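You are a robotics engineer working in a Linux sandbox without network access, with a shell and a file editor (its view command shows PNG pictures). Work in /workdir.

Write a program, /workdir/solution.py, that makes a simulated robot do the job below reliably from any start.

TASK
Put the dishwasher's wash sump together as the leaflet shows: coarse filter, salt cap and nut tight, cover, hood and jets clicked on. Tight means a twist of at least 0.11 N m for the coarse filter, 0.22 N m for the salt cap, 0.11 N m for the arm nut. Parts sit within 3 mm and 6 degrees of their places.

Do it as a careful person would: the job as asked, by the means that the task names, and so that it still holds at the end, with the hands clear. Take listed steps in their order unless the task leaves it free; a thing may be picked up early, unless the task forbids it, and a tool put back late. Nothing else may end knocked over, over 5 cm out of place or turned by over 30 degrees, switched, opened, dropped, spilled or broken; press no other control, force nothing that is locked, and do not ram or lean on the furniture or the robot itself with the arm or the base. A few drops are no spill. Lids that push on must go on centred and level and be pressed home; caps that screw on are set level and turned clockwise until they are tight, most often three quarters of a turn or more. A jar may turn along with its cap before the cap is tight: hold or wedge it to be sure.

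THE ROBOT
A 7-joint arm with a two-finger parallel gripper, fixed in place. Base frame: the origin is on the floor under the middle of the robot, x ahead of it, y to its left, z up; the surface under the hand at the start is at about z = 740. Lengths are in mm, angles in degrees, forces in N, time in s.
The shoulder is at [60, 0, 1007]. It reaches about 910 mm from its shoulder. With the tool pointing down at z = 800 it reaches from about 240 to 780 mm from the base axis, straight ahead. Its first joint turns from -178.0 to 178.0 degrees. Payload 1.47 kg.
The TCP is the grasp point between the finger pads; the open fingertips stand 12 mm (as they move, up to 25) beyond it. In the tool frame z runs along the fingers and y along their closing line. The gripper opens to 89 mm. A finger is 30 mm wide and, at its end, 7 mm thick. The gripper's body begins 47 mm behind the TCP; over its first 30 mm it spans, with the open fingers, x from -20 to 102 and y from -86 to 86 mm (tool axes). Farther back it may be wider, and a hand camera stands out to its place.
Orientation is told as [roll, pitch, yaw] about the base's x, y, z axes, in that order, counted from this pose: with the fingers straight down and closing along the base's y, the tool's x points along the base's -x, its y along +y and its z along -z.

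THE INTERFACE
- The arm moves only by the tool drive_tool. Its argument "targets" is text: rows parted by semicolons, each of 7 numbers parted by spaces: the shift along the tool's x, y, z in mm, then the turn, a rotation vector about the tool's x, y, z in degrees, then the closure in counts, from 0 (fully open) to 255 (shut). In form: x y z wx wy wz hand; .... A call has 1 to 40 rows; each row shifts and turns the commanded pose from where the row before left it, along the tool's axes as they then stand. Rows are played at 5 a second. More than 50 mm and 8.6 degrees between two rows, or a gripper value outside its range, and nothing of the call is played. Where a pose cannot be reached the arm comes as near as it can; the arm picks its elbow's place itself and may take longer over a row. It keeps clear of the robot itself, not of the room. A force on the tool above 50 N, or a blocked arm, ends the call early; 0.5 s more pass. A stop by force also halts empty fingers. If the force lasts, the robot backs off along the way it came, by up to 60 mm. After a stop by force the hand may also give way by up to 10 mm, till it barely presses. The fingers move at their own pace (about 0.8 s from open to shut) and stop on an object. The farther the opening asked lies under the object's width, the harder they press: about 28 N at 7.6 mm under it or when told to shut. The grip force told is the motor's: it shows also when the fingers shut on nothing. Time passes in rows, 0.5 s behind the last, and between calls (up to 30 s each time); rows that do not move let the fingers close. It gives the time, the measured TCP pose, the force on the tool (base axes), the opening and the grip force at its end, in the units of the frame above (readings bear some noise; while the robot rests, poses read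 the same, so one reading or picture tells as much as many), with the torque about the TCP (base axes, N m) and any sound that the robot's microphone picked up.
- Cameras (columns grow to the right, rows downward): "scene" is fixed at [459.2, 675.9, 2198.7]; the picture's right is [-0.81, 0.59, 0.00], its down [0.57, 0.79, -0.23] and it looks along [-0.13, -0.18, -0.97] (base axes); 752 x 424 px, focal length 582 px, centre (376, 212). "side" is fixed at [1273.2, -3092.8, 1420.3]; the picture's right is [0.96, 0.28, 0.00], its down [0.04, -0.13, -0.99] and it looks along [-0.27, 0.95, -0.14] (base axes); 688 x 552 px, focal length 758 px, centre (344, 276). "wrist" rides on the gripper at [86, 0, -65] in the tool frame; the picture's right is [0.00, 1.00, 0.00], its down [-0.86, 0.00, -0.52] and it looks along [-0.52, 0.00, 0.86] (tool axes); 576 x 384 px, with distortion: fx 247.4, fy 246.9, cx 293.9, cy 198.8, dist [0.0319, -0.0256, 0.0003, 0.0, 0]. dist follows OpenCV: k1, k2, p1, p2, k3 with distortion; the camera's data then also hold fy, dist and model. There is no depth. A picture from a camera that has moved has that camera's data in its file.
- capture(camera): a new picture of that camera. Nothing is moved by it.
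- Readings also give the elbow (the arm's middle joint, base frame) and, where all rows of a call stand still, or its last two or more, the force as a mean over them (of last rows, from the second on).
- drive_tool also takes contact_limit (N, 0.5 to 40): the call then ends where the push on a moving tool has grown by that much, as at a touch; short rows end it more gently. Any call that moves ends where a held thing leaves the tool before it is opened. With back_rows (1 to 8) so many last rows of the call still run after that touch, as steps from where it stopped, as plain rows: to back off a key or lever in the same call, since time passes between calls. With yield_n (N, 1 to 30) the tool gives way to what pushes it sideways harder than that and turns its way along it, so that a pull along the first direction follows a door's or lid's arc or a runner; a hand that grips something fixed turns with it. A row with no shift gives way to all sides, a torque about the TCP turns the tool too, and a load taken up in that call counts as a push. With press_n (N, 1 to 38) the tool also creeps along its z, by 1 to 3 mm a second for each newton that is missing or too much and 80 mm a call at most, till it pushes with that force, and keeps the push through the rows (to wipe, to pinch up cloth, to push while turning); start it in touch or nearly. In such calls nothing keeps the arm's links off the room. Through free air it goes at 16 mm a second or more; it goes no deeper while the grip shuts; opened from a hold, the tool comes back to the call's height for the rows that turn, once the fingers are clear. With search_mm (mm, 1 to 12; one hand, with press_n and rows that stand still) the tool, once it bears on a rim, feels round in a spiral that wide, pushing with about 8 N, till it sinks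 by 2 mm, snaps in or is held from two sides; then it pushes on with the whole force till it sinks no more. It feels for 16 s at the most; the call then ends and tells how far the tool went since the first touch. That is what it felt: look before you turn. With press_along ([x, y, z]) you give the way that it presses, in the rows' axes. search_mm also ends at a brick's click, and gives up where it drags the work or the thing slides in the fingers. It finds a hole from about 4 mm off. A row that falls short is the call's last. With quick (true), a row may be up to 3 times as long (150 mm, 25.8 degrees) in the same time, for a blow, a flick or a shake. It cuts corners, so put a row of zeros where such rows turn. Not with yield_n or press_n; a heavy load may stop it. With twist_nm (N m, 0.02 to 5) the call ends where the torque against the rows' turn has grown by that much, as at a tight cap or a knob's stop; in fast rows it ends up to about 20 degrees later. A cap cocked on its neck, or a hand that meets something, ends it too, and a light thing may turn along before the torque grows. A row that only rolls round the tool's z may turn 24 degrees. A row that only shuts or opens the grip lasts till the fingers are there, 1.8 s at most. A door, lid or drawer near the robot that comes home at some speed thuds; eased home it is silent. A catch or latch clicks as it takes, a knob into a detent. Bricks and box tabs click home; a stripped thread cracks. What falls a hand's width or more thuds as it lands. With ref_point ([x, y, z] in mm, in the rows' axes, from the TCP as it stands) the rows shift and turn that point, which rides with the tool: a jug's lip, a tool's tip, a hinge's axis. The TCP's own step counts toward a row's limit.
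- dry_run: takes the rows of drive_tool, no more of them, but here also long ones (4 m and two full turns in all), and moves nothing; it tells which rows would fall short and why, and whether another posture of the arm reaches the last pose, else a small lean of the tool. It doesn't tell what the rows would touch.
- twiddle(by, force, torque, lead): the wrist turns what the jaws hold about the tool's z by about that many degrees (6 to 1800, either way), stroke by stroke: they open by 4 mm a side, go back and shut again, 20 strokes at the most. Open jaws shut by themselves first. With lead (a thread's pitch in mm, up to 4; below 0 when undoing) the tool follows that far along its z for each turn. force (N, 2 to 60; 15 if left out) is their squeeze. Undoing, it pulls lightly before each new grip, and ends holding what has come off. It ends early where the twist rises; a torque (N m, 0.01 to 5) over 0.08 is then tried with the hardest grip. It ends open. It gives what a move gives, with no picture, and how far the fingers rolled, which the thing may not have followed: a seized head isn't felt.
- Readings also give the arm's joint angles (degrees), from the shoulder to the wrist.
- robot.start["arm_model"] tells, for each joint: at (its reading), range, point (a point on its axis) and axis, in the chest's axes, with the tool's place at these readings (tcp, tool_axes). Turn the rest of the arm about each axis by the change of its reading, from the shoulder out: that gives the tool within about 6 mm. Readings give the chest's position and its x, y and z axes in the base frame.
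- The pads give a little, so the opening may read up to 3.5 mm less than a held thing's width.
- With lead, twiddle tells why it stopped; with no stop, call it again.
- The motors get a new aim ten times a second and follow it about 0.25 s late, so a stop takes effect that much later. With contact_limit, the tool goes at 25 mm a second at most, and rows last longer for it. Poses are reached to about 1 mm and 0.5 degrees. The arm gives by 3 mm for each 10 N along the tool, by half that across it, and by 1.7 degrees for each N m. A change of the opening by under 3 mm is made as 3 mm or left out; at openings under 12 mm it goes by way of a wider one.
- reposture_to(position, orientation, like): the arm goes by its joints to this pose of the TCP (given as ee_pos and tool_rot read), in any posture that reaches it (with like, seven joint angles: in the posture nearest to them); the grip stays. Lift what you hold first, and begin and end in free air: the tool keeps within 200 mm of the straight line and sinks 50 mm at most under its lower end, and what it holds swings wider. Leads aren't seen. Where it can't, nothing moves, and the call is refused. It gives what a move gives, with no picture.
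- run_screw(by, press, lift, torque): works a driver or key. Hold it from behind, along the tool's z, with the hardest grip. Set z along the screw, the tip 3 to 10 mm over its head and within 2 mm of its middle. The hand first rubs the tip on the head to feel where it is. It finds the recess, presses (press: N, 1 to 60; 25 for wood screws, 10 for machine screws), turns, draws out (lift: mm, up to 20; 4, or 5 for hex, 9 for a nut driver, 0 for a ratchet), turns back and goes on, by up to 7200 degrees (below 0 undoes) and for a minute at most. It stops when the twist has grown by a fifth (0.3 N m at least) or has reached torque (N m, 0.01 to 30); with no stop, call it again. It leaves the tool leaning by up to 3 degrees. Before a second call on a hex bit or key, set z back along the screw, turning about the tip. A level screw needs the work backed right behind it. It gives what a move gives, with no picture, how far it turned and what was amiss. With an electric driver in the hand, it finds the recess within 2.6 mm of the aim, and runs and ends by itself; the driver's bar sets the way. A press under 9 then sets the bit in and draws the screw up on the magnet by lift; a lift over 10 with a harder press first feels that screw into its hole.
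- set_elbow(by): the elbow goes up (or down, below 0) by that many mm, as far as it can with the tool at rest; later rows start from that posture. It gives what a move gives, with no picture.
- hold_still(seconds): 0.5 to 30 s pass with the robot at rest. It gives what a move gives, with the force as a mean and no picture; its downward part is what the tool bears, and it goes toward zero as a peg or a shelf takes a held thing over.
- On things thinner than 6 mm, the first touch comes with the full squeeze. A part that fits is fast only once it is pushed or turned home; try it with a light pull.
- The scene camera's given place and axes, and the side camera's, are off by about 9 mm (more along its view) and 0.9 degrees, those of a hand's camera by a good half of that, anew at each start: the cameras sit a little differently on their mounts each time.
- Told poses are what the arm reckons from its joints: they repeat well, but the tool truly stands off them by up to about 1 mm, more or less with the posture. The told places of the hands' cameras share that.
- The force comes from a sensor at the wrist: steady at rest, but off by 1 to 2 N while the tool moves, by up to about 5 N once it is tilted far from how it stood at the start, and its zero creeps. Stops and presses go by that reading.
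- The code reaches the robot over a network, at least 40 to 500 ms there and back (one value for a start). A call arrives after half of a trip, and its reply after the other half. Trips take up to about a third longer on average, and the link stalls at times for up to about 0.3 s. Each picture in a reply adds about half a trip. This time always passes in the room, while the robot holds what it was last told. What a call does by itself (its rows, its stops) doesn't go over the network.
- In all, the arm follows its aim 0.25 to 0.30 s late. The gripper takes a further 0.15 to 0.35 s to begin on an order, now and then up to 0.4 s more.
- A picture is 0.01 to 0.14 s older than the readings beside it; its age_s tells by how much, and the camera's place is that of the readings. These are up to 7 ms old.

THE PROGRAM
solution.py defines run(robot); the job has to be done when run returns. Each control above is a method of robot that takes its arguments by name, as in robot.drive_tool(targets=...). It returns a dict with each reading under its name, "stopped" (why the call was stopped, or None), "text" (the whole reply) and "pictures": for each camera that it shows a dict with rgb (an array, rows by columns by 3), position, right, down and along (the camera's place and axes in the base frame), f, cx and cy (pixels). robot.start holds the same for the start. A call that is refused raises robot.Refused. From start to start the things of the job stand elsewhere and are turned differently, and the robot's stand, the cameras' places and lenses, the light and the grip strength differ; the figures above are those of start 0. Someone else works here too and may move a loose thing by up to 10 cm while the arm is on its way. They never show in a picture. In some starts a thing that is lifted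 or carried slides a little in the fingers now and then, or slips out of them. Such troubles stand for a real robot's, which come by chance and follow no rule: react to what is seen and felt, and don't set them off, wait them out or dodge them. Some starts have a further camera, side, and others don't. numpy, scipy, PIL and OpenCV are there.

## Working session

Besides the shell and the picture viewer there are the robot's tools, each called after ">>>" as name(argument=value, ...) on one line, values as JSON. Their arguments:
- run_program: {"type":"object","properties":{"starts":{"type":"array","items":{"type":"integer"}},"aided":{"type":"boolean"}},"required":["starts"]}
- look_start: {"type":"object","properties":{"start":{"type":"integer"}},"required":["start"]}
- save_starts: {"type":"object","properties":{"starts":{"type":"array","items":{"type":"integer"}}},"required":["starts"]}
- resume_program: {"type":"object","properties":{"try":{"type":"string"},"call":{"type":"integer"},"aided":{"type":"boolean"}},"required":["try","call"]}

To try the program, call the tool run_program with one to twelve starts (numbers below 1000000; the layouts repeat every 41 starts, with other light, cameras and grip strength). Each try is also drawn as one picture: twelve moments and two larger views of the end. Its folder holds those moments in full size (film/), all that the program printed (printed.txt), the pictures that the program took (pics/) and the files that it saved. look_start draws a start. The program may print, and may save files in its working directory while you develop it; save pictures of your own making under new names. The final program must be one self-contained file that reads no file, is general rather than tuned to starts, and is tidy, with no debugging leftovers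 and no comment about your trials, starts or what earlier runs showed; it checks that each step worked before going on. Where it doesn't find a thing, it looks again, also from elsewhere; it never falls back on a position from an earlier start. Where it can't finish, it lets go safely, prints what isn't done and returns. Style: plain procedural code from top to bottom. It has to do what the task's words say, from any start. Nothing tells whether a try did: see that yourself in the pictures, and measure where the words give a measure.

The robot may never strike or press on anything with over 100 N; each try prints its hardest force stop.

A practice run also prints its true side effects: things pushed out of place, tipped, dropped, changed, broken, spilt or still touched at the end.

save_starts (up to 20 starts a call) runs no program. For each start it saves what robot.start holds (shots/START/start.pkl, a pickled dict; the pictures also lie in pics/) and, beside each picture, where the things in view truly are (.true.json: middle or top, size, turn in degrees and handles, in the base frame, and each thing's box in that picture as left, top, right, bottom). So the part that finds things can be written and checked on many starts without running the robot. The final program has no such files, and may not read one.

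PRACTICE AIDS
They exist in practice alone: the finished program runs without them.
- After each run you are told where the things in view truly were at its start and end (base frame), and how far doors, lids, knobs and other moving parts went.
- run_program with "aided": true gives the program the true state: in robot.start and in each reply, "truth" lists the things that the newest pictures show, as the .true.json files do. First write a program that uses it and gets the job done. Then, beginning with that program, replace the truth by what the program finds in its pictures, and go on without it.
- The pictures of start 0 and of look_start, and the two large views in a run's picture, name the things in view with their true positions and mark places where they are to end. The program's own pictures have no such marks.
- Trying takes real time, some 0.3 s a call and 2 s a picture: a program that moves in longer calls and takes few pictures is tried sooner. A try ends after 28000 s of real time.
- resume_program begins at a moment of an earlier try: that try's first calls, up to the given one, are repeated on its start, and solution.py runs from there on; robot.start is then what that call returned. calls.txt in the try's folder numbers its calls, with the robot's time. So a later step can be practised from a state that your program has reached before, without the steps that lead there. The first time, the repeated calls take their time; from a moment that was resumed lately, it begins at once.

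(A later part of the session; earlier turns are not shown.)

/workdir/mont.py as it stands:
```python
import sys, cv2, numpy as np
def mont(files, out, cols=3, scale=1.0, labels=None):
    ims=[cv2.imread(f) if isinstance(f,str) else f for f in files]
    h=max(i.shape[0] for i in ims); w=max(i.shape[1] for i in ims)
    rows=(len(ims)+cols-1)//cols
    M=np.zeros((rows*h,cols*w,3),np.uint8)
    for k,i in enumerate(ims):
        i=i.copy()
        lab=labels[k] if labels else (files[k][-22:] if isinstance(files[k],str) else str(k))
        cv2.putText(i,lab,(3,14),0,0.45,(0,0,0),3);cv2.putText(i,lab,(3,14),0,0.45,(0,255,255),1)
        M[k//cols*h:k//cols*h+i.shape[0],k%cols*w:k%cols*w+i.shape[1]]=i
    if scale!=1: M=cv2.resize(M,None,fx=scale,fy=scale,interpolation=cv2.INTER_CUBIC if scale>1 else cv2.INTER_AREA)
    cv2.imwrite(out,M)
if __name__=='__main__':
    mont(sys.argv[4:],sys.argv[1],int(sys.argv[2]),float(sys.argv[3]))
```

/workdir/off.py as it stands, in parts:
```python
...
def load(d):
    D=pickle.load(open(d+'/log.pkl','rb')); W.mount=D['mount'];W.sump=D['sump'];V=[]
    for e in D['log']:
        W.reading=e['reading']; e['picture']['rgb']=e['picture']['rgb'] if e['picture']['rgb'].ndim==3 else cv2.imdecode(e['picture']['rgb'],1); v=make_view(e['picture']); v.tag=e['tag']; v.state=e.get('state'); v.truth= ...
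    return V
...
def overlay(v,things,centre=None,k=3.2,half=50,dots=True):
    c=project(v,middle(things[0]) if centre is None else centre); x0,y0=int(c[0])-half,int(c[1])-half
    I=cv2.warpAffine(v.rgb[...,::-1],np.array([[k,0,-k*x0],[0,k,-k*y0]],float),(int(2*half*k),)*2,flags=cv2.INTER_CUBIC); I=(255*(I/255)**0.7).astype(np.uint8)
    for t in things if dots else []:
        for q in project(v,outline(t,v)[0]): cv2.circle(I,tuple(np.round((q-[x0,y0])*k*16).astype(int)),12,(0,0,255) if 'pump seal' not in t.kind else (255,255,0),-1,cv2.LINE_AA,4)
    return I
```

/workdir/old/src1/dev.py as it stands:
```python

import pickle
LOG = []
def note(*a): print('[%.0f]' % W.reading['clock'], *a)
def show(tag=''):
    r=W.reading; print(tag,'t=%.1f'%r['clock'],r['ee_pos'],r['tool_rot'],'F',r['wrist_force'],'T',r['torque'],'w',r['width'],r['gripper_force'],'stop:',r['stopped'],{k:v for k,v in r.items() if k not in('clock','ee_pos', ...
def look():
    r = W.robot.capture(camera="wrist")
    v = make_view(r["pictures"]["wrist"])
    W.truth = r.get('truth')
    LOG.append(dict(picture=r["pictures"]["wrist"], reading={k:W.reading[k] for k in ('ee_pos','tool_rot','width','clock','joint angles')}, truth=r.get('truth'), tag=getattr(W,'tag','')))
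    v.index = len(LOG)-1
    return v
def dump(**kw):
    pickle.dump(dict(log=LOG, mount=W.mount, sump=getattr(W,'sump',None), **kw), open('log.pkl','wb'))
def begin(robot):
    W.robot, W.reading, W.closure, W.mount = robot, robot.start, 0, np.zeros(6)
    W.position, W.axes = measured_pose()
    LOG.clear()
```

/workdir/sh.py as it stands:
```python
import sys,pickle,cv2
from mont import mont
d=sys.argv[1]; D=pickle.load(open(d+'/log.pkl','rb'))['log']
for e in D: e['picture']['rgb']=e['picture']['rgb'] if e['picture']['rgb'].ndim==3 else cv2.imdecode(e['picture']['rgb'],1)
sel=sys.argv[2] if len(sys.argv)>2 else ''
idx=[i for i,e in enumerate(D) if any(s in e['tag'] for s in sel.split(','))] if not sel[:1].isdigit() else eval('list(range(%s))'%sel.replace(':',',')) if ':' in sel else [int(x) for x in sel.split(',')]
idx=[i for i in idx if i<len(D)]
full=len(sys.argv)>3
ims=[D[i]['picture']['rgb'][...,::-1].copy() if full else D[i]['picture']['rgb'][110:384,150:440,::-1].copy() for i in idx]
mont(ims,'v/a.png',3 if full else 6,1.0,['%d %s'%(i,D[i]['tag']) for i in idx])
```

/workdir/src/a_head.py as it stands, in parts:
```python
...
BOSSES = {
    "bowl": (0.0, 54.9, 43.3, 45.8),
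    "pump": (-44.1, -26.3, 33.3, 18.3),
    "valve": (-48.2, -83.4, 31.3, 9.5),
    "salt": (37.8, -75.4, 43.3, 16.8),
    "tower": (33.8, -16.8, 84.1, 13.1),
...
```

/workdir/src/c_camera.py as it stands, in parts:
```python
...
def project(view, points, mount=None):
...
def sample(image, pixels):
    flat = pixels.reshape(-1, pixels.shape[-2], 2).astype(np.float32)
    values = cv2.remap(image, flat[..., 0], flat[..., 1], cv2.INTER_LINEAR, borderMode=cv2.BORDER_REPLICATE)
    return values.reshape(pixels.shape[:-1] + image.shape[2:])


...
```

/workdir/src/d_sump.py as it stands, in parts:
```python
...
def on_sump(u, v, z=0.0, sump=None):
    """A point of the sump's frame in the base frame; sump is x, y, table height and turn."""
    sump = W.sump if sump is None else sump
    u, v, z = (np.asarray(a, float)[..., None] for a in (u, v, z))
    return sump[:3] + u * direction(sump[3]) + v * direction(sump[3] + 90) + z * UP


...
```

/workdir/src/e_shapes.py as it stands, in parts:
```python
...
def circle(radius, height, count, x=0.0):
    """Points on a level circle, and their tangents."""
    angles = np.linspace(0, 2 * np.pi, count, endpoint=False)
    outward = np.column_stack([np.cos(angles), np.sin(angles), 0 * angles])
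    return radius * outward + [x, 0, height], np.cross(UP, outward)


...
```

```bash
cd /workdir; grep -a -n "" runs/026_start12/calls.txt | awk -F: '{print}' | grep -a -E " 3(2[5-9]|[3-6][0-9])(\.[0-9])? s" | cut -c1-250 | head -30; head -3 runs/026_start12/calls.txt | cut -c1-200; python sh.py runs/026_start0 "128 sight,-128.0 sight,72.0 sight"
```

```text
180:180 325.6 s reposture_to
181:181 326.9 s reposture_to
182:182 327.0 s capture
183:183 329.3 s drive_tool
184:184 329.4 s capture
185:185 332.1 s drive_tool
186:186 334.1 s reposture_to
187:187 334.2 s capture
188:188 337.2 s drive_tool
189:189 337.4 s capture
190:190 339.7 s drive_tool
191:191 339.9 s capture
192:192 342.6 s drive_tool
193:193 343.8 s reposture_to
194:194 345.0 s reposture_to
195:195 346.1 s reposture_to
196:196 347.4 s reposture_to
197:197 348.5 s reposture_to
198:198 349.7 s reposture_to
199:199 349.9 s capture
200:200 352.0 s drive_tool
201:201 352.2 s capture
202:202 358.1 s drive_tool
203:203 359.0 s reposture_to
204:204 360.7 s reposture_to
205:205 361.5 s reposture_to
206:206 362.4 s reposture_to
207:207 363.3 s reposture_to
208:208 364.1 s reposture_to
209:209 365.0 s drive_tool
1 3.0 s reposture_to
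2 5.4 s drive_tool
3 6.6 s reposture_toTraceback (most recent call last):
  File "/workdir/sh.py", line 6, in <module>
    idx=[i for i,e in enumerate(D) if any(s in e['tag'] for s in sel.split(','))] if not sel[:1].isdigit() else eval('list(range(%s))'%sel.replace(':',',')) if ':' in sel else [int(x) for x in sel.split(',')]
                                                                                                                                                                                 ~~~^^^
ValueError: invalid literal for int() with base 10: '128 sight'
```

View /workdir/v/a.png

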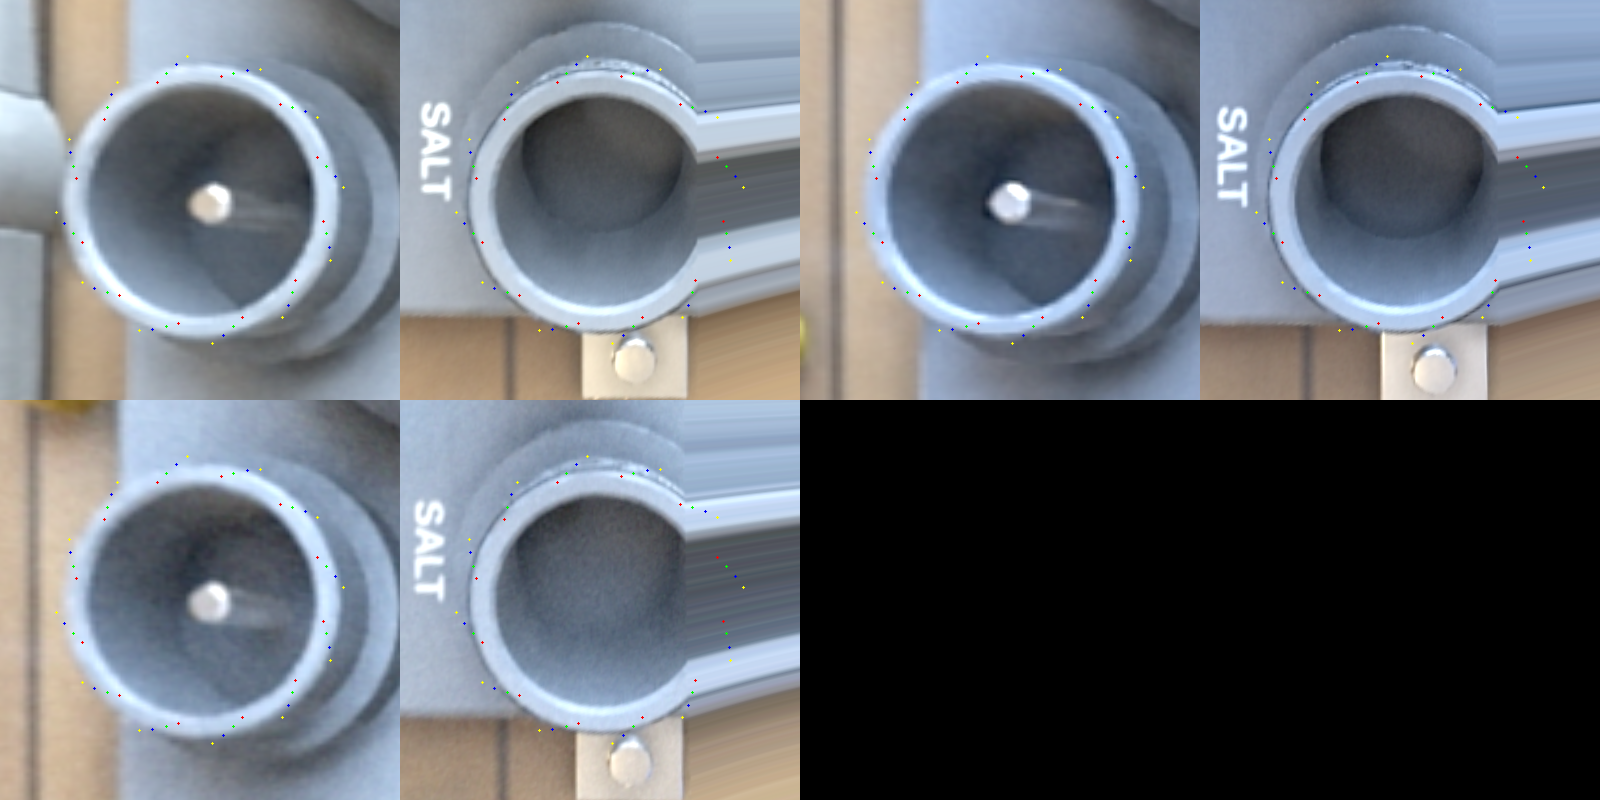

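```bash
cd /workdir; cat > x2.py <<'E'
from off import *
ims=[];lab=[]
V=load('runs/026_start0')
v=[v for v in V if v.tag.startswith('128.0 sight')][0]
ims.append(cv2.resize(v.rgb[100:384,150:434,::-1],(450,450))); lab.append('jet')
v=[v for v in V if 'look_down' in v.tag][5]
g=np.mgrid[-150:150:0.667,-150:150:0.667]
I=sample(v.rgb,project(v,on_sump(-g[0],-g[1],12)))[...,::-1].copy()
for uu,vv in ((-73,-108),(-73,108),(73,108),(73,-108),(-93,23)): cv2.circle(I,(int((150-vv)/.667),int((150-uu)/.667)),2,(0,0,255),-1)
ims.append(I); lab.append('plate')
for s in (0,1,2,9,11):
    V=load('runs/026_start%d'%s)
    vs=[v for v in V if v.tag.startswith('salt seal')]
    k=[i for i,v in enumerate(vs) if 'sits' in v.tag][0]
    for v in vs[k-1:k+1]:
        ims.append(overlay(v,[],centre=on_sump(*BOSSES['salt'][:3]),half=64,k=3.5,dots=False)); lab.append(str(s))
mont(ims,'v/a.png',4,1.0,lab)
E
python x2.py
```

```text
(no output)
```

View /workdir/v/a.png

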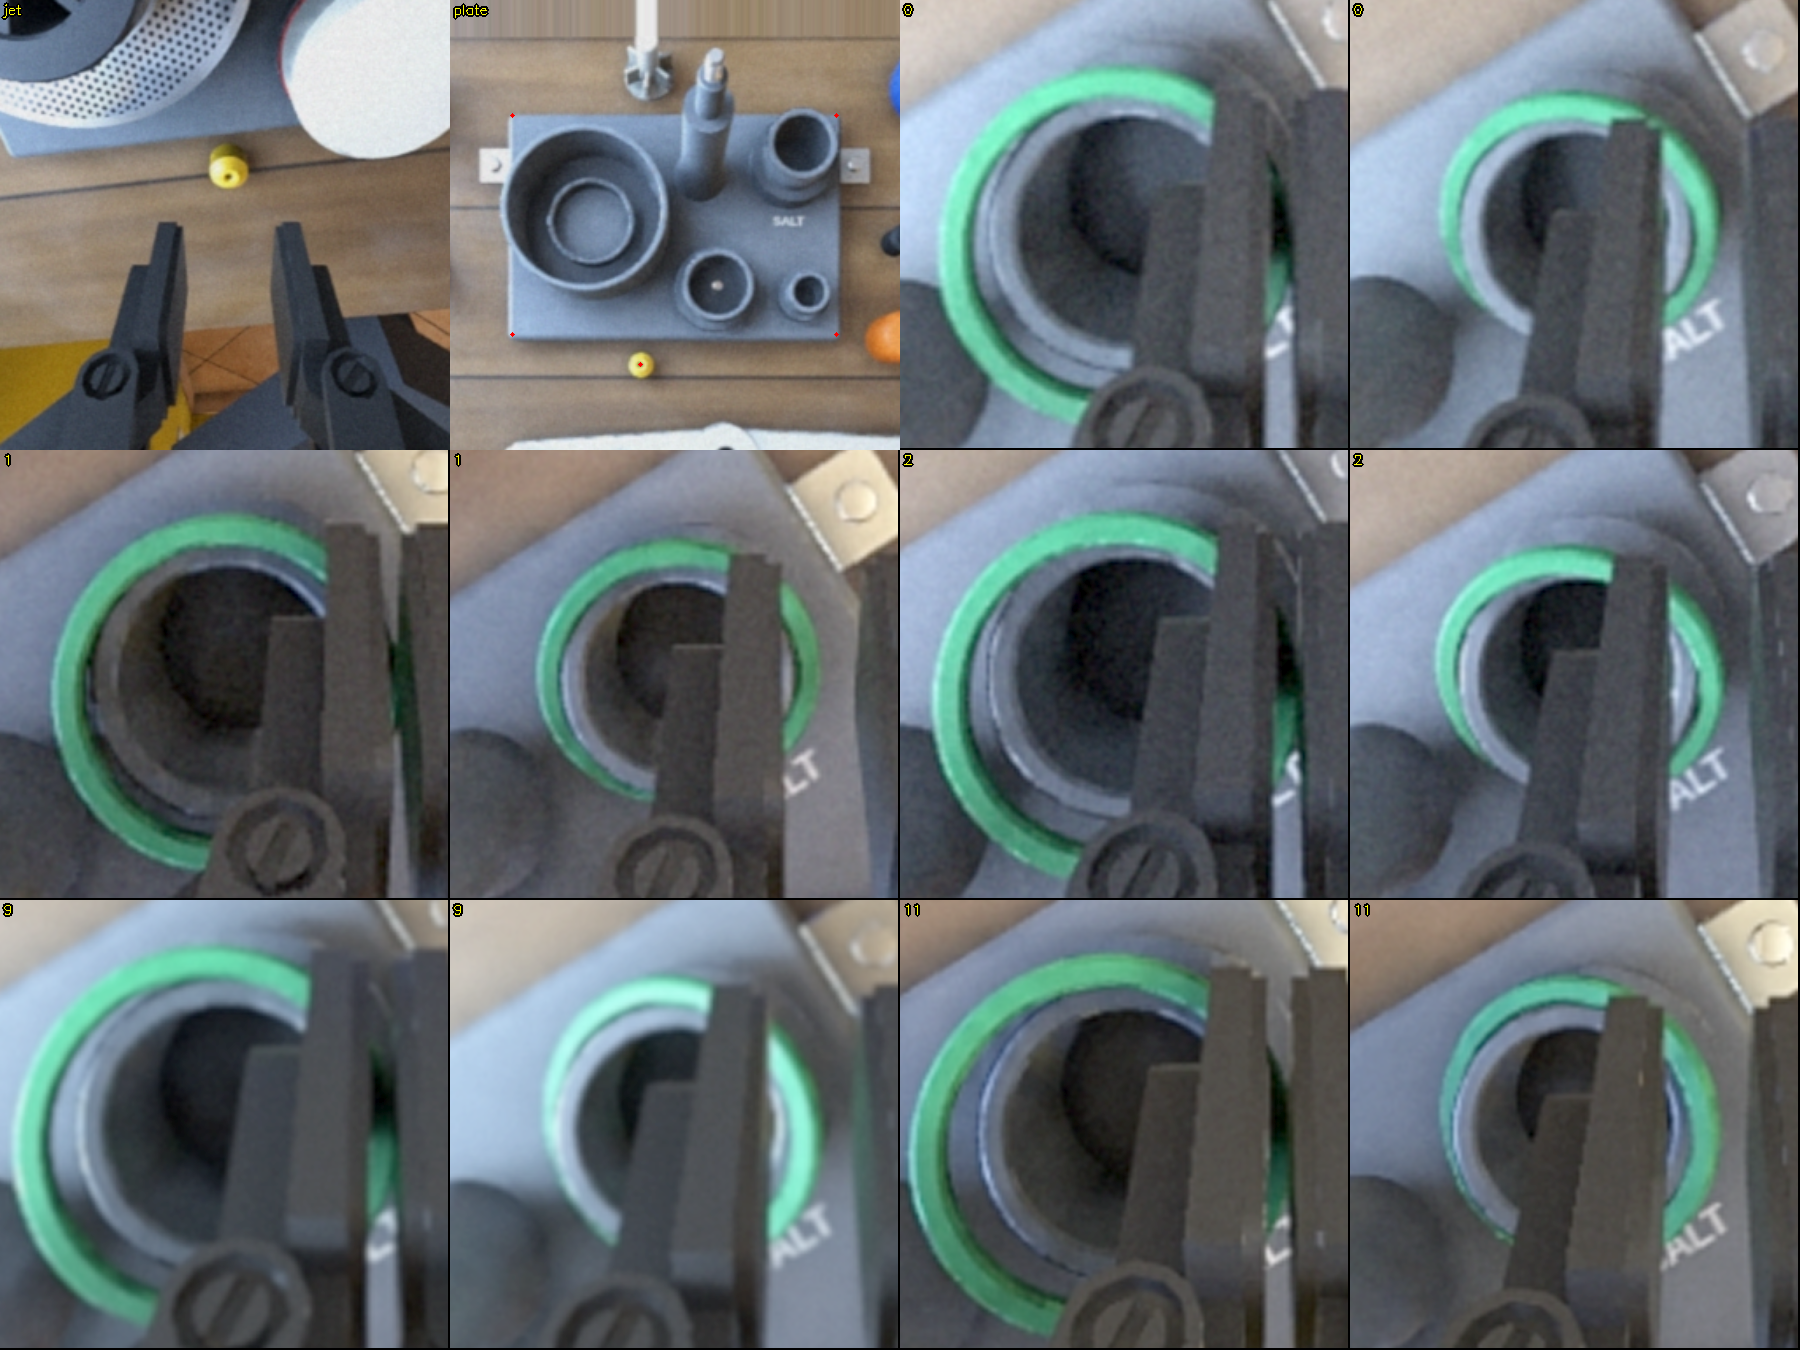

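```bash
cd /workdir; for s in 0 2 9 11; do grep -a -A7 "pick salt cap" runs/026_start$s/notes.txt | tail -5 | cut -c1-130; done; python - <<'E'
import glob,re,numpy as np,collections
R=collections.defaultdict(list)
for f in sorted(glob.glob('runs/026_*/notes.txt')):
    kind=None;base=None;first=True
    for l in open(f):
        m=re.search(r'sight (.*?) (0\.\d+) TRUE\[(.*?)\]',l)
        if m: kind=m[1]; base=np.array(m[3].split(),float); first=True
        m=re.search(r'in hand (.*?) -> (.*?) \[(.*?)\] \[(.*?)\] (\S+) TRUE\[(.*?)\] t(\d+)',l)
        if m and first:
            first=False
            e=np.array(m[6].split(),float)-base
            R[kind].append((np.hypot(*e[:2]),e[2],int(m[7])))
            if np.linalg.norm(e)>2.8 or int(m[7])>4: print(f[9:16],kind,e.round(1),m[7],m[1],m[2],m[3],m[4])
for k,v in R.items(): v=np.array(v); print(k,len(v),v.mean(0).round(1),abs(v).max(0).round(1))
E
```

```text
[508] inserted to 47.2 of 36.8 [ 3.  -0.2  0.5]
[512] STOP stopped in row 3: it sank and bears again, or is held from two sides;  51.4 [394.0, 442.1, 803.7] [1.7, -1.2, -0.3]
[512] SEARCH stopped in row 3: it sank and bears again, or is held from two sides; the commanded pose is now the measured one [394
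[513] inserted to 35.7 of 36.8 [ 0.6 -1.5  1.8]
|83 F2,4 T0.05 |166 F4,2 T0.01 |249 F3,3 T0.02 |332 F5,3 T0.04 |415 F4,2 T0.01 |498 F4,2 T0.06 |581 F5,4 T0.05 |664 F4,2 T0.03 [59
[557] inserted to 48.4 of 36.8 [ 2.1 -1.1  1.1]
[566] STOP stopped in row 3: it sank and bears again, or is held from two sides;  51.4 [393.5, 442.5, 802.9] [1.0, -0.1, 1.0]
[566] SEARCH stopped in row 3: it sank and bears again, or is held from two sides; the commanded pose is now the measured one [393
[568] inserted to 35.1 of 36.8 [ 0.1 -0.2  0.6]
|83 F3,-0 T0.00 |166 F3,2 T0.05 |249 F3,2 T0.03 |332 F3,1 T0.04 |415 F2,2 T0.03 |498 F2,2 T0.03 |581 F1,4 T0.04 |664 F2,2 T0.05 [6
[572] inserted to 36.3 of 36.8 [-0.5 -0.3  0. ]
|83 F1,1 T0.02 |166 F2,3 T0.04 |249 F1,2 T0.03 |332 F2,1 T0.03 |415 F2,4 T0.04 |498 F2,1 T0.04 |581 F0,4 T0.04 |664 F1,2 T0.03 [64
|723 F1,1 T-0.15 0.06 0.34 [649] tight after 726.1080895158225
[652] SITS salt cap rise 1.0 score 0.74 0.71 [-0.3  0.6 -0.2] tilt 0.9 TRUE[0.7 0.  0. ] t0
[652] pick bearing ring [ -68. -252.    9.] heading -3 lean 0
[579] inserted to 33.6 of 36.8 [-0.3 -0.1 -0.5]
|83 F4,-5 T0.03 |166 F3,2 T0.04 |249 F1,4 T0.04 |332 F1,2 T0.04 |415 F3,2 T0.03 |498 F1,2 T0.02 |581 F1,4 T0.03 |664 F2,3 T0.02 [6
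|725 F2,2 T-0.10 0.26 0.31 0.36 [660] tight after 729.5601295410926
[663] SITS salt cap rise 1.0 score 0.69 0.70 [-1.   0.2 -0.8] tilt 0.9 TRUE[ 0.5 -0.3  0. ] t0
[663] pick bearing ring [  45. -236.    9.] heading -9 lean 0
start0/ pump seal [-2.4  1.8  1.9] 6 0.35 0.77  0.8 -0.  -5.5 0.3 2.5 0.2
start0/ salt seal [-3.7  0.6  0.7] 1 0.34 0.71 -0.8  0.1 -5.5 -1.6  2.2 -1.1
start1/ pump seal [-1.  -3.2  1.8] 5 0.37 0.77  0.7  0.  -6.5 -0.5 -0.3 -0.4
start1/ salt seal [-6.9 -1.6  0.3] 0 0.36 0.72 -4.   0.  -5.2 -0.4  3.2 -0.3
start10 pump seal [-5.1  2.7 -0.3] 1 0.43 0.77 -3.6  0.  -4.2 -0.3  0.2 -0.2
start10 salt seal [ 2.4 -2.8  0.3] 4 0.35 0.69 -0.   0.  -5.5 -0.7 -0.  -0.5
start10 salt cap [ 1.4 -0.5  2.6] 0 0.36 0.45  0.5  0.6 -1.7  0. -2.  0.
start11 fine filter [-0.9 -0.2  0. ] 180 0.57 0.69 1.  0.2 0.2 -0.  -0.4  0. 
start11 pump seal [-2.6  1.4 -0.5] 0 0.43 0.78 -2.3 -0.  -1.8  0.6 -1.1  0.4
start11 salt seal [-7.5 -1.1  2.4] 6 0.36 0.73 -1.9 -0.  -8.6 0.  1.6 0. 
start11 salt cap [0.6 0.6 4. ] 0 0.09 0.21  0.9 -0.2 -0.5  0.   3.5 -0. 
start12 pump seal [ 0.9 -6.3 -0.9] 1 0.37 0.70 -6.8 -0.  -1.1  0. -1.  0.
start12 salt seal [-3.4 -1.9  0.4] 0 0.40 0.70 -3.9 -0.  -2.8 0.8 0.4 0.5
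start13 filter plate [ 2.5 -1.6  0.3] 0 0.31 0.62 -1.8 -0.7 -0.2  0.   0.5 -0. 
start13 pump seal [-2.3  1.7  0.7] 2 0.38 0.75 -2.6 -0.  -0.7  1.  -1.2  0.7
start13 salt seal [-4.6 -0.3  0. ] 1 0.42 0.75 -3.   0.  -3.9 -0.8  2.  -0.6
start2/ pump seal [-4.2 -0.3  0.6] 2 0.29 0.77 -0.5  0.  -5.4 -0.9  1.1 -0.6
start2/ salt seal [-5.1 -1.4  1.2] 2 0.29 0.74 -1.6  0.  -6.9 -0.8  1.3 -0.6
start4/ pump seal [-6.4  1.6  1.8] 3 0.26 0.73 -4.4 -0.  -5.5  0.  -1.2  0. 
start5/ pump seal [-0.6  7.7 -0.6] 0 0.33 0.69 -6.4 -0.  -3.2  0.4 -1.6  0.3
start5/ salt seal [ 4.1 -1.3  0. ] 1 0.35 0.67 -3.4  0.  -2.3 -0.3 -0.4 -0.2
start7/ salt seal [2.3 0.1 0.6] 5 0.34 0.72 -0.9 -0.  -2.4  0.6 -1.   0.4
start8/ pump seal [-4.3  2.2  0. ] 0 0.39 0.79 -3.5 -0.  -3.9 0.4 0.5 0.3
start8/ salt seal [-5.8 -0.6  0.4] 1 0.38 0.74 -2.7  0.1 -4.9 -1.9  2.5 -1.4
start9/ pump seal [-5.3  2.4  0.1] 1 0.39 0.77 -3.9  0.  -4.4 -0.2  1.3 -0.2
start9/ salt seal [-6.1 -0.5  0.4] 3 0.33 0.73 -2.9 -0.  -6.5  0.3 -0.8  0.2
start9/ spray arm [-2.8  0.9  0.4] 1 0.28 0.40 -3.6 -0.   2.4  0.  -0.3 -0. 
fine filter 12 [ 0.9  0.1 15. ] [  1.7   0.5 180. ]
filter plate 11 [1.1 0.6 0. ] [3.  1.1 0. ]
coarse filter 12 [0.8 0.1 0. ] [1.6 0.9 0. ]
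check valve 12 [ 0.9 -0.1  1.2] [1.8 1.2 2. ]
impeller 11 [ 0.8 -0.1  0.2] [1.7 0.8 1. ]
pump seal 12 [4.7 0.4 1.8] [7.7 1.9 6. ]
valve hood 12 [0.9 0.3 0. ] [2.7 0.9 0. ]
pump cover 11 [0.7 0.2 0. ] [1.1 1.7 0. ]
salt seal 12 [4.8 0.6 2.2] [7.6 2.4 6. ]
salt cap 12 [1.  0.5 0. ] [2.5 4.  0. ]
bearing ring 12 [0.8 0.  0.2] [1.5 0.9 1. ]
spray arm 12 [ 0.7 -0.1  0.1] [2.9 1.2 1. ]
arm nut 12 [ 0.9 -0.   0.1] [1.8 0.8 1. ]
spray jet 34 [ 1.  -0.1  0.1] [2.3 1.8 1. ]
```

```bash
cd /workdir; grep -a -h -B1 -A1 "SEARCH" runs/026_*/notes.txt | grep -a "inserted" | awk '{print $4,$6}' | paste - - | sort -k2,2n | tr '\n' ';'; echo; grep -a -h -A1 "inserted to .* of 105" runs/026_*/notes.txt | grep -av "^--" | cut -c1-150 | paste - - | sed 's/inserted to//; s/of 105 \[[^]]*\]//' | awk 'NR<=40' | cut -c1-150; python sh.py runs/026_start9 "spray arm,-128.0 ,72.0 "
```

```text
11.4 12	35.1 36.8;11.7 12	13.4 12;12.0 12	11.5 12;12.0 12	22.1 22.5;12.0 12	83.8 84;20.0 12	11.9 12;20.2 12	11.6 12;20.4 12	12.5 12;20.8 12	11.7 12;21.9 22.5	83.7 84;22.0 22.5	25.5 27.5;22.4 22.5	27.6 27.5;27.8 27.5	11.9 12;35.7 36.8	88.2 88;41.6 36.8	34.3 36.8;36.4 39	107.3 105;37.1 39	11.6 12;82.1 84	88.1 88;83.2 84	102.2 105;83.5 84	;101.6 105	12.1 12;102.0 105	12.1 12;102.1 105	12.2 12;113.7 113.9	20.1 12;114.0 113.9	101.9 105;
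[883]  103.3 	11.0:0 9.5:1 9.1:1 8.5:3 8.1:4 7.4:5 7.0:7 6.3:8 6.0:10 5.6:11 5.1:13 [896] heard snap
[929]  103.0 	11.6:2 11.4:3 11.2:4 10.9:6 10.5:7 10.4:9 10.2:10 9.9:12 [939] heard snap
[836]  101.3 	10.9:1 9.8:2 9.2:3 8.7:4 8.4:6 8.0:7 7.3:8 6.9:10 6.6:11 6.3:12 6.0:13 [849] heard snap
[888]  103.0 	12.0:3 11.8:4 11.3:6 11.1:8 11.0:9 10.7:10 10.3:12 10.0:14 [897] heard snap
[922]  101.8 	10.3:1 8.9:2 8.3:3 7.8:4 7.2:6 6.8:7 6.2:8 5.9:9 5.5:11 5.2:12 4.8:13 4.5:14 [936] heard snap
[922]  103.0 	10.3:-0 8.9:1 8.0:2 7.6:3 7.3:4 6.7:6 6.3:7 6.0:8 5.6:10 4.9:11 4.6:12 [936] heard snap
[972]  107.5 	[975] STOP stopped in row 3: it sank and bears again, or is held from two sides;  15.7 [369.2, 532.8, 871.5] [0.0, 0.6, 2.7]
[976]  102.0 	11.3:3 11.1:4 10.9:6 10.6:8 10.4:9 10.1:10 9.9:11 [985] heard snap
[1026]  102.6 	11.3:0 9.8:1 9.1:2 8.5:3 8.1:4 7.9:5 7.5:6 6.6:7 6.3:8 6.0:11 5.7:12 [1040] heard snap
[900]  102.4 	11.0:-0 9.4:1 8.5:2 8.1:3 7.7:4 6.8:6 6.3:7 5.9:9 5.5:10 5.2:11 5.0:13 [912] heard snap
[944]  107.0 	10.8:-1 9.3:-0 7.7:0 6.8:2 6.4:2 6.3:4 5.9:6 5.8:8 5.5:9 5.2:10 4.8:12 [956] heard snap
[986]  103.2 	10.8:-0 9.4:0 8.7:1 7.9:2 7.2:3 6.7:5 6.5:6 6.1:7 5.7:9 5.2:10 4.8:11 4.4:12 [999] heard snap
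[1058]  102.6 	10.4:0 9.5:0 8.2:2 7.7:2 7.2:4 6.8:5 6.4:7 5.9:8 5.2:10 4.9:11 4.7:13 [1071] heard snap
[1101]  109.0 	[1110] STOP stopped in row 3: it sank and bears again, or is held from two sides;  16.0 [334.7, 499.7, 871.5] [0.2, -1.0, 2.8]
[1111]  101.9 	11.2:4 11.0:5 10.8:6 10.3:8 10.1:10 9.9:11 9.8:12 [1119] heard snap
[1155]  102.6 	10.0:0 8.8:2 8.1:3 7.6:4 7.1:5 6.9:5 6.1:7 5.7:8 5.5:10 5.1:11 4.5:12 [1167] heard snap
[822]  103.4 	10.7:0 8.9:1 7.7:2 7.1:4 6.4:6 6.0:7 5.6:7 4.9:10 4.7:11 4.1:13 3.8:14 [835] heard snap
[868]  107.3 	[886] SEARCH None [295.5, 462.0, 870.0] [ 4.  -4.8  8.2]
[887]  101.6 	11.7:4 11.5:6 11.1:7 10.8:10 10.6:11 10.7:12 10.3:16 [895] heard snap
[893]  102.1 	10.7:1 9.5:2 8.6:3 8.2:4 7.6:5 7.2:6 7.0:8 6.5:9 6.1:11 5.4:12 5.0:13 [908] heard snap
[941]  109.3 	[948] STOP stopped in row 3: it sank and bears again, or is held from two sides;  15.9 [300.0, 532.5, 871.8] [-0.8, -1.1, 3.2]
[950]  102.1 	11.4:4 11.1:5 10.8:7 10.6:9 10.3:10 10.2:11 9.8:14 [959] heard snap
[993]  102.9 	9.9:1 9.6:1 8.7:3 7.9:4 7.5:5 6.9:6 6.5:7 6.1:9 5.6:10 5.3:12 4.9:13 4.5:14 [1008] heard snap
[893]  102.9 	11.1:-0 10.3:0 9.0:2 8.1:4 7.7:4 7.4:6 6.9:7 6.2:9 5.9:10 5.6:12 [906] heard snap
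[940]  104.0 	12.5:3 12.2:5 11.5:8 11.3:9 11.1:10 10.9:12 [948] heard snap
[987]  102.1 	10.9:-0 9.1:1 8.2:2 7.9:3 7.4:4 7.0:6 6.5:7 6.2:8 5.5:10 5.2:11 4.7:13 [1001] heard snap
[954]  102.6 	9.8:0 9.2:0 8.2:2 7.6:3 7.1:4 6.6:6 6.2:7 5.6:8 5.3:9 4.8:11 [966] heard snap
[1001]  108.9 	[1010] STOP stopped in row 3: it sank and bears again, or is held from two sides;  15.7 [370.0, 460.1, 871.4] [-0.3, 0.1, 2.0]
[1010]  102.2 	11.4:3 10.8:5 10.5:6 10.3:8 10.1:9 9.8:10 9.5:13 [1019] heard snap
[1049]  102.2 	10.6:-0 9.3:1 8.2:2 7.9:3 7.2:5 7.0:5 6.5:7 6.1:9 5.7:10 5.2:11 5.1:13 [1062] heard snap
[889]  103.7 	12.2:3 11.8:4 10.5:2 7.7:3 6.9:5 6.4:6 5.9:7 5.4:9 5.1:9 4.8:11 4.5:12 [902] heard snap
[939]  102.4 	12.1:4 12.1:5 11.8:6 11.1:8 10.8:10 10.6:11 10.6:12 [948] heard snap
[981]  102.1 	10.7:-0 9.3:1 8.6:2 7.8:3 7.5:4 6.8:6 6.6:6 5.8:8 5.4:9 5.0:11 4.6:12 [995] heard snap
[880]  102.7 	10.0:0 9.4:1 8.1:2 7.6:4 7.0:5 6.3:6 5.8:8 5.3:10 4.9:11 4.6:12 4.2:14 [892] heard snap
[924]  102.7 	11.4:3 11.0:5 10.5:6 10.2:8 10.1:9 9.7:11 9.4:13 [932] heard snap
[986]  102.7 	10.3:0 9.0:2 8.6:2 7.8:4 7.5:5 6.7:6 6.5:7 6.0:9 5.7:10 5.0:12 4.7:13 [998] heard snap
[870]  102.2 	10.9:0 9.9:1 8.9:2 8.4:3 7.8:5 7.4:6 6.9:7 6.3:9 5.8:10 5.7:12 [881] heard snap
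[911]  103.0 	10.9:1 10.2:2 10.0:4 9.7:6 9.6:7 9.5:8 9.2:10 8.8:12 8.3:14 8.2:15 8.0:17 7.9:18 7.8:19 7.6:22 [930] FAILED a jet does not click on
[960]  103.0 	11.0:0 9.2:0 8.5:1 7.8:3 7.2:4 6.8:5 6.4:6 5.8:7 5.4:9 5.1:10 4.8:11 4.4:13 [973] heard snap
```

View /workdir/v/a.png

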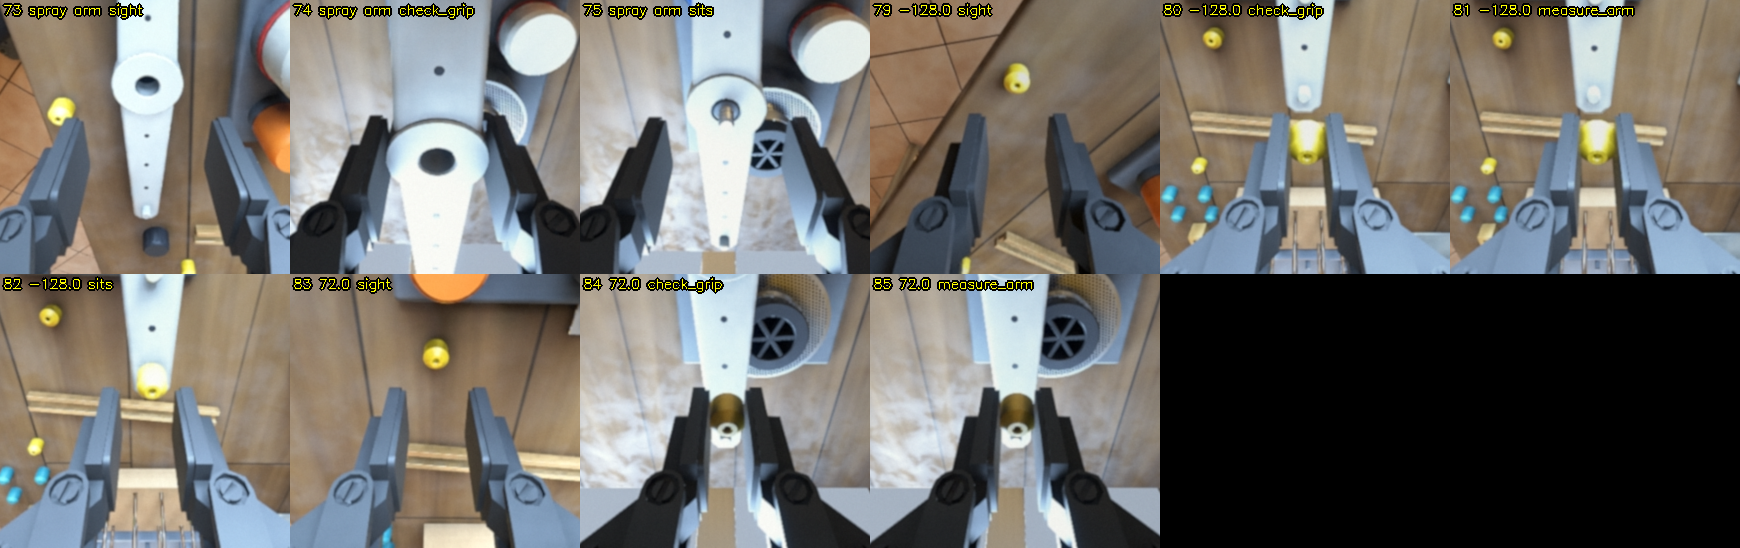

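```bash
cd /workdir; cat > x2.py <<'E'
from off import *
ims=[];lab=[]
V=load('runs/026_start11')
for v in V:
    if v.tag.startswith('fine filter') and ('sight' in v.tag or 'check' in v.tag or 'sits' in v.tag):
        t=[t for t in v.truth if t['name']=='fine filter'][0]
        ims.append(overlay(v,[],centre=np.array(t['centre'],float),half=60,k=2.4,dots=False)); lab.append(v.tag[12:]+' %d'%t['tilt'])
L=[v for v in V if 'look_down' in v.tag]
print(len(L))
def change(a,b):
    A,B=(np.log(cv2.GaussianBlur(x.rgb.astype(np.float32),(0,0),1.0)+8) for x in (a,b))
    k=np.ones((3,3),np.uint8)
    d=np.maximum(np.maximum(B-cv2.dilate(A,k),cv2.erode(A,k)-B),0).max(2)
    print(np.median(B-A,axis=(0,1)).round(3), (a.tcp-b.tcp).round(1))
    return d*a.clear*b.clear
top=np.hstack([cv2.resize(i,(288,288)) for i in ims[:6]]+[np.zeros((288,288,3),np.uint8)]*(6-len(ims[:6])))
rows=[np.hstack([L[i+12].rgb[...,::-1] for i in (2,3,5)]),np.hstack([cv2.cvtColor(np.clip(change(L[i],L[i+12])*800,0,255).astype(np.uint8),8) for i in (2,3,5)])]
cv2.imwrite('v/a.png',np.vstack([top]+rows)); print(lab)
E
python x2.py
```

```text
Traceback (most recent call last):
  File "/workdir/x2.py", line 6, in <module>
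    t=[t for t in v.truth if t['name']=='fine filter'][0]
      ~~~~~~~~~~~~~~~~~~~~~~~~~~~~~~~~~~~~~~~~~~~~~~~~^^^
IndexError: list index out of range
```

View /workdir/v/a.png

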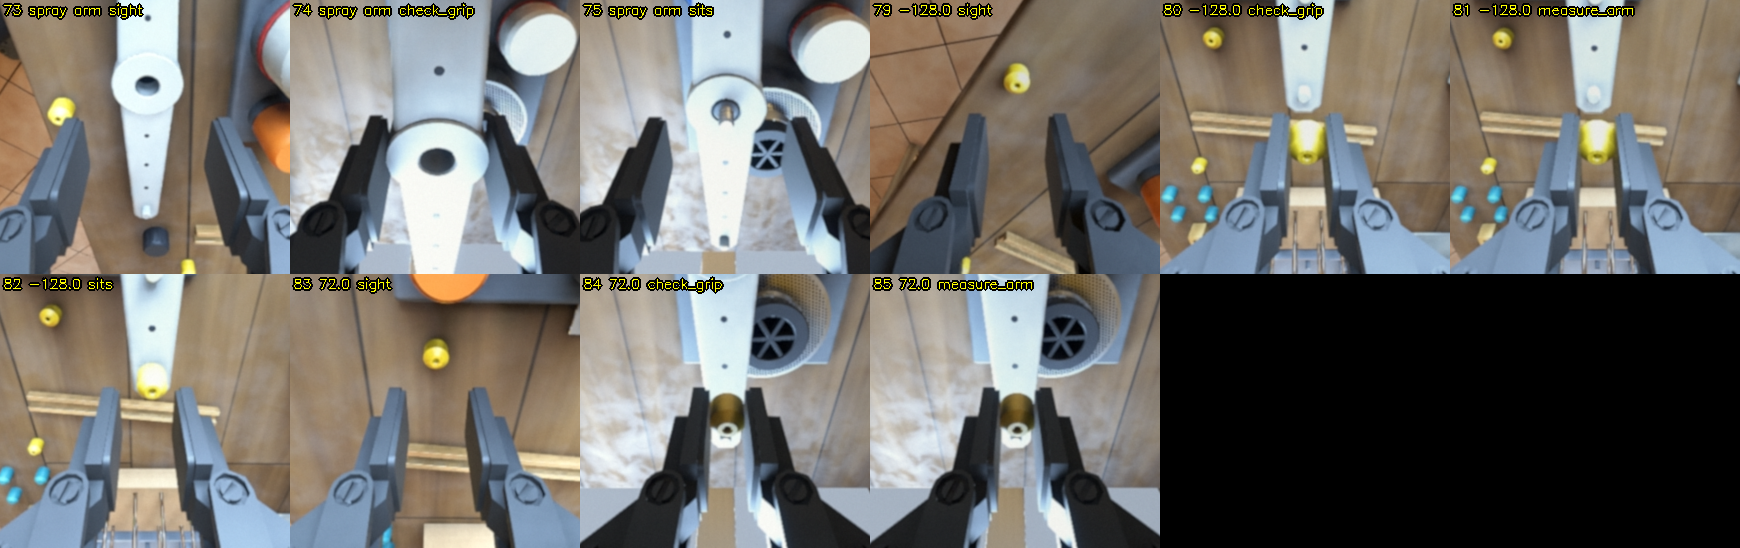

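```bash
cd /workdir; sed -i "s/        t=\[t for t in v.truth if t\['name'\]=='fine filter'\]\[0\]/        t=([t for t in v.truth if t['name']=='fine filter'] or [t])[0]/" x2.py; python x2.py
```

```text
18
[0.016 0.017 0.016] [-0.7  0.4  0.6]
[0.061 0.06  0.058] [0.3 0.1 0.8]
[0.014 0.013 0.009] [-0.2 -1.2 -0.3]
['sight 0', 'sight 180', 'sight 180', 'check_grip 180', 'sits 180']
```

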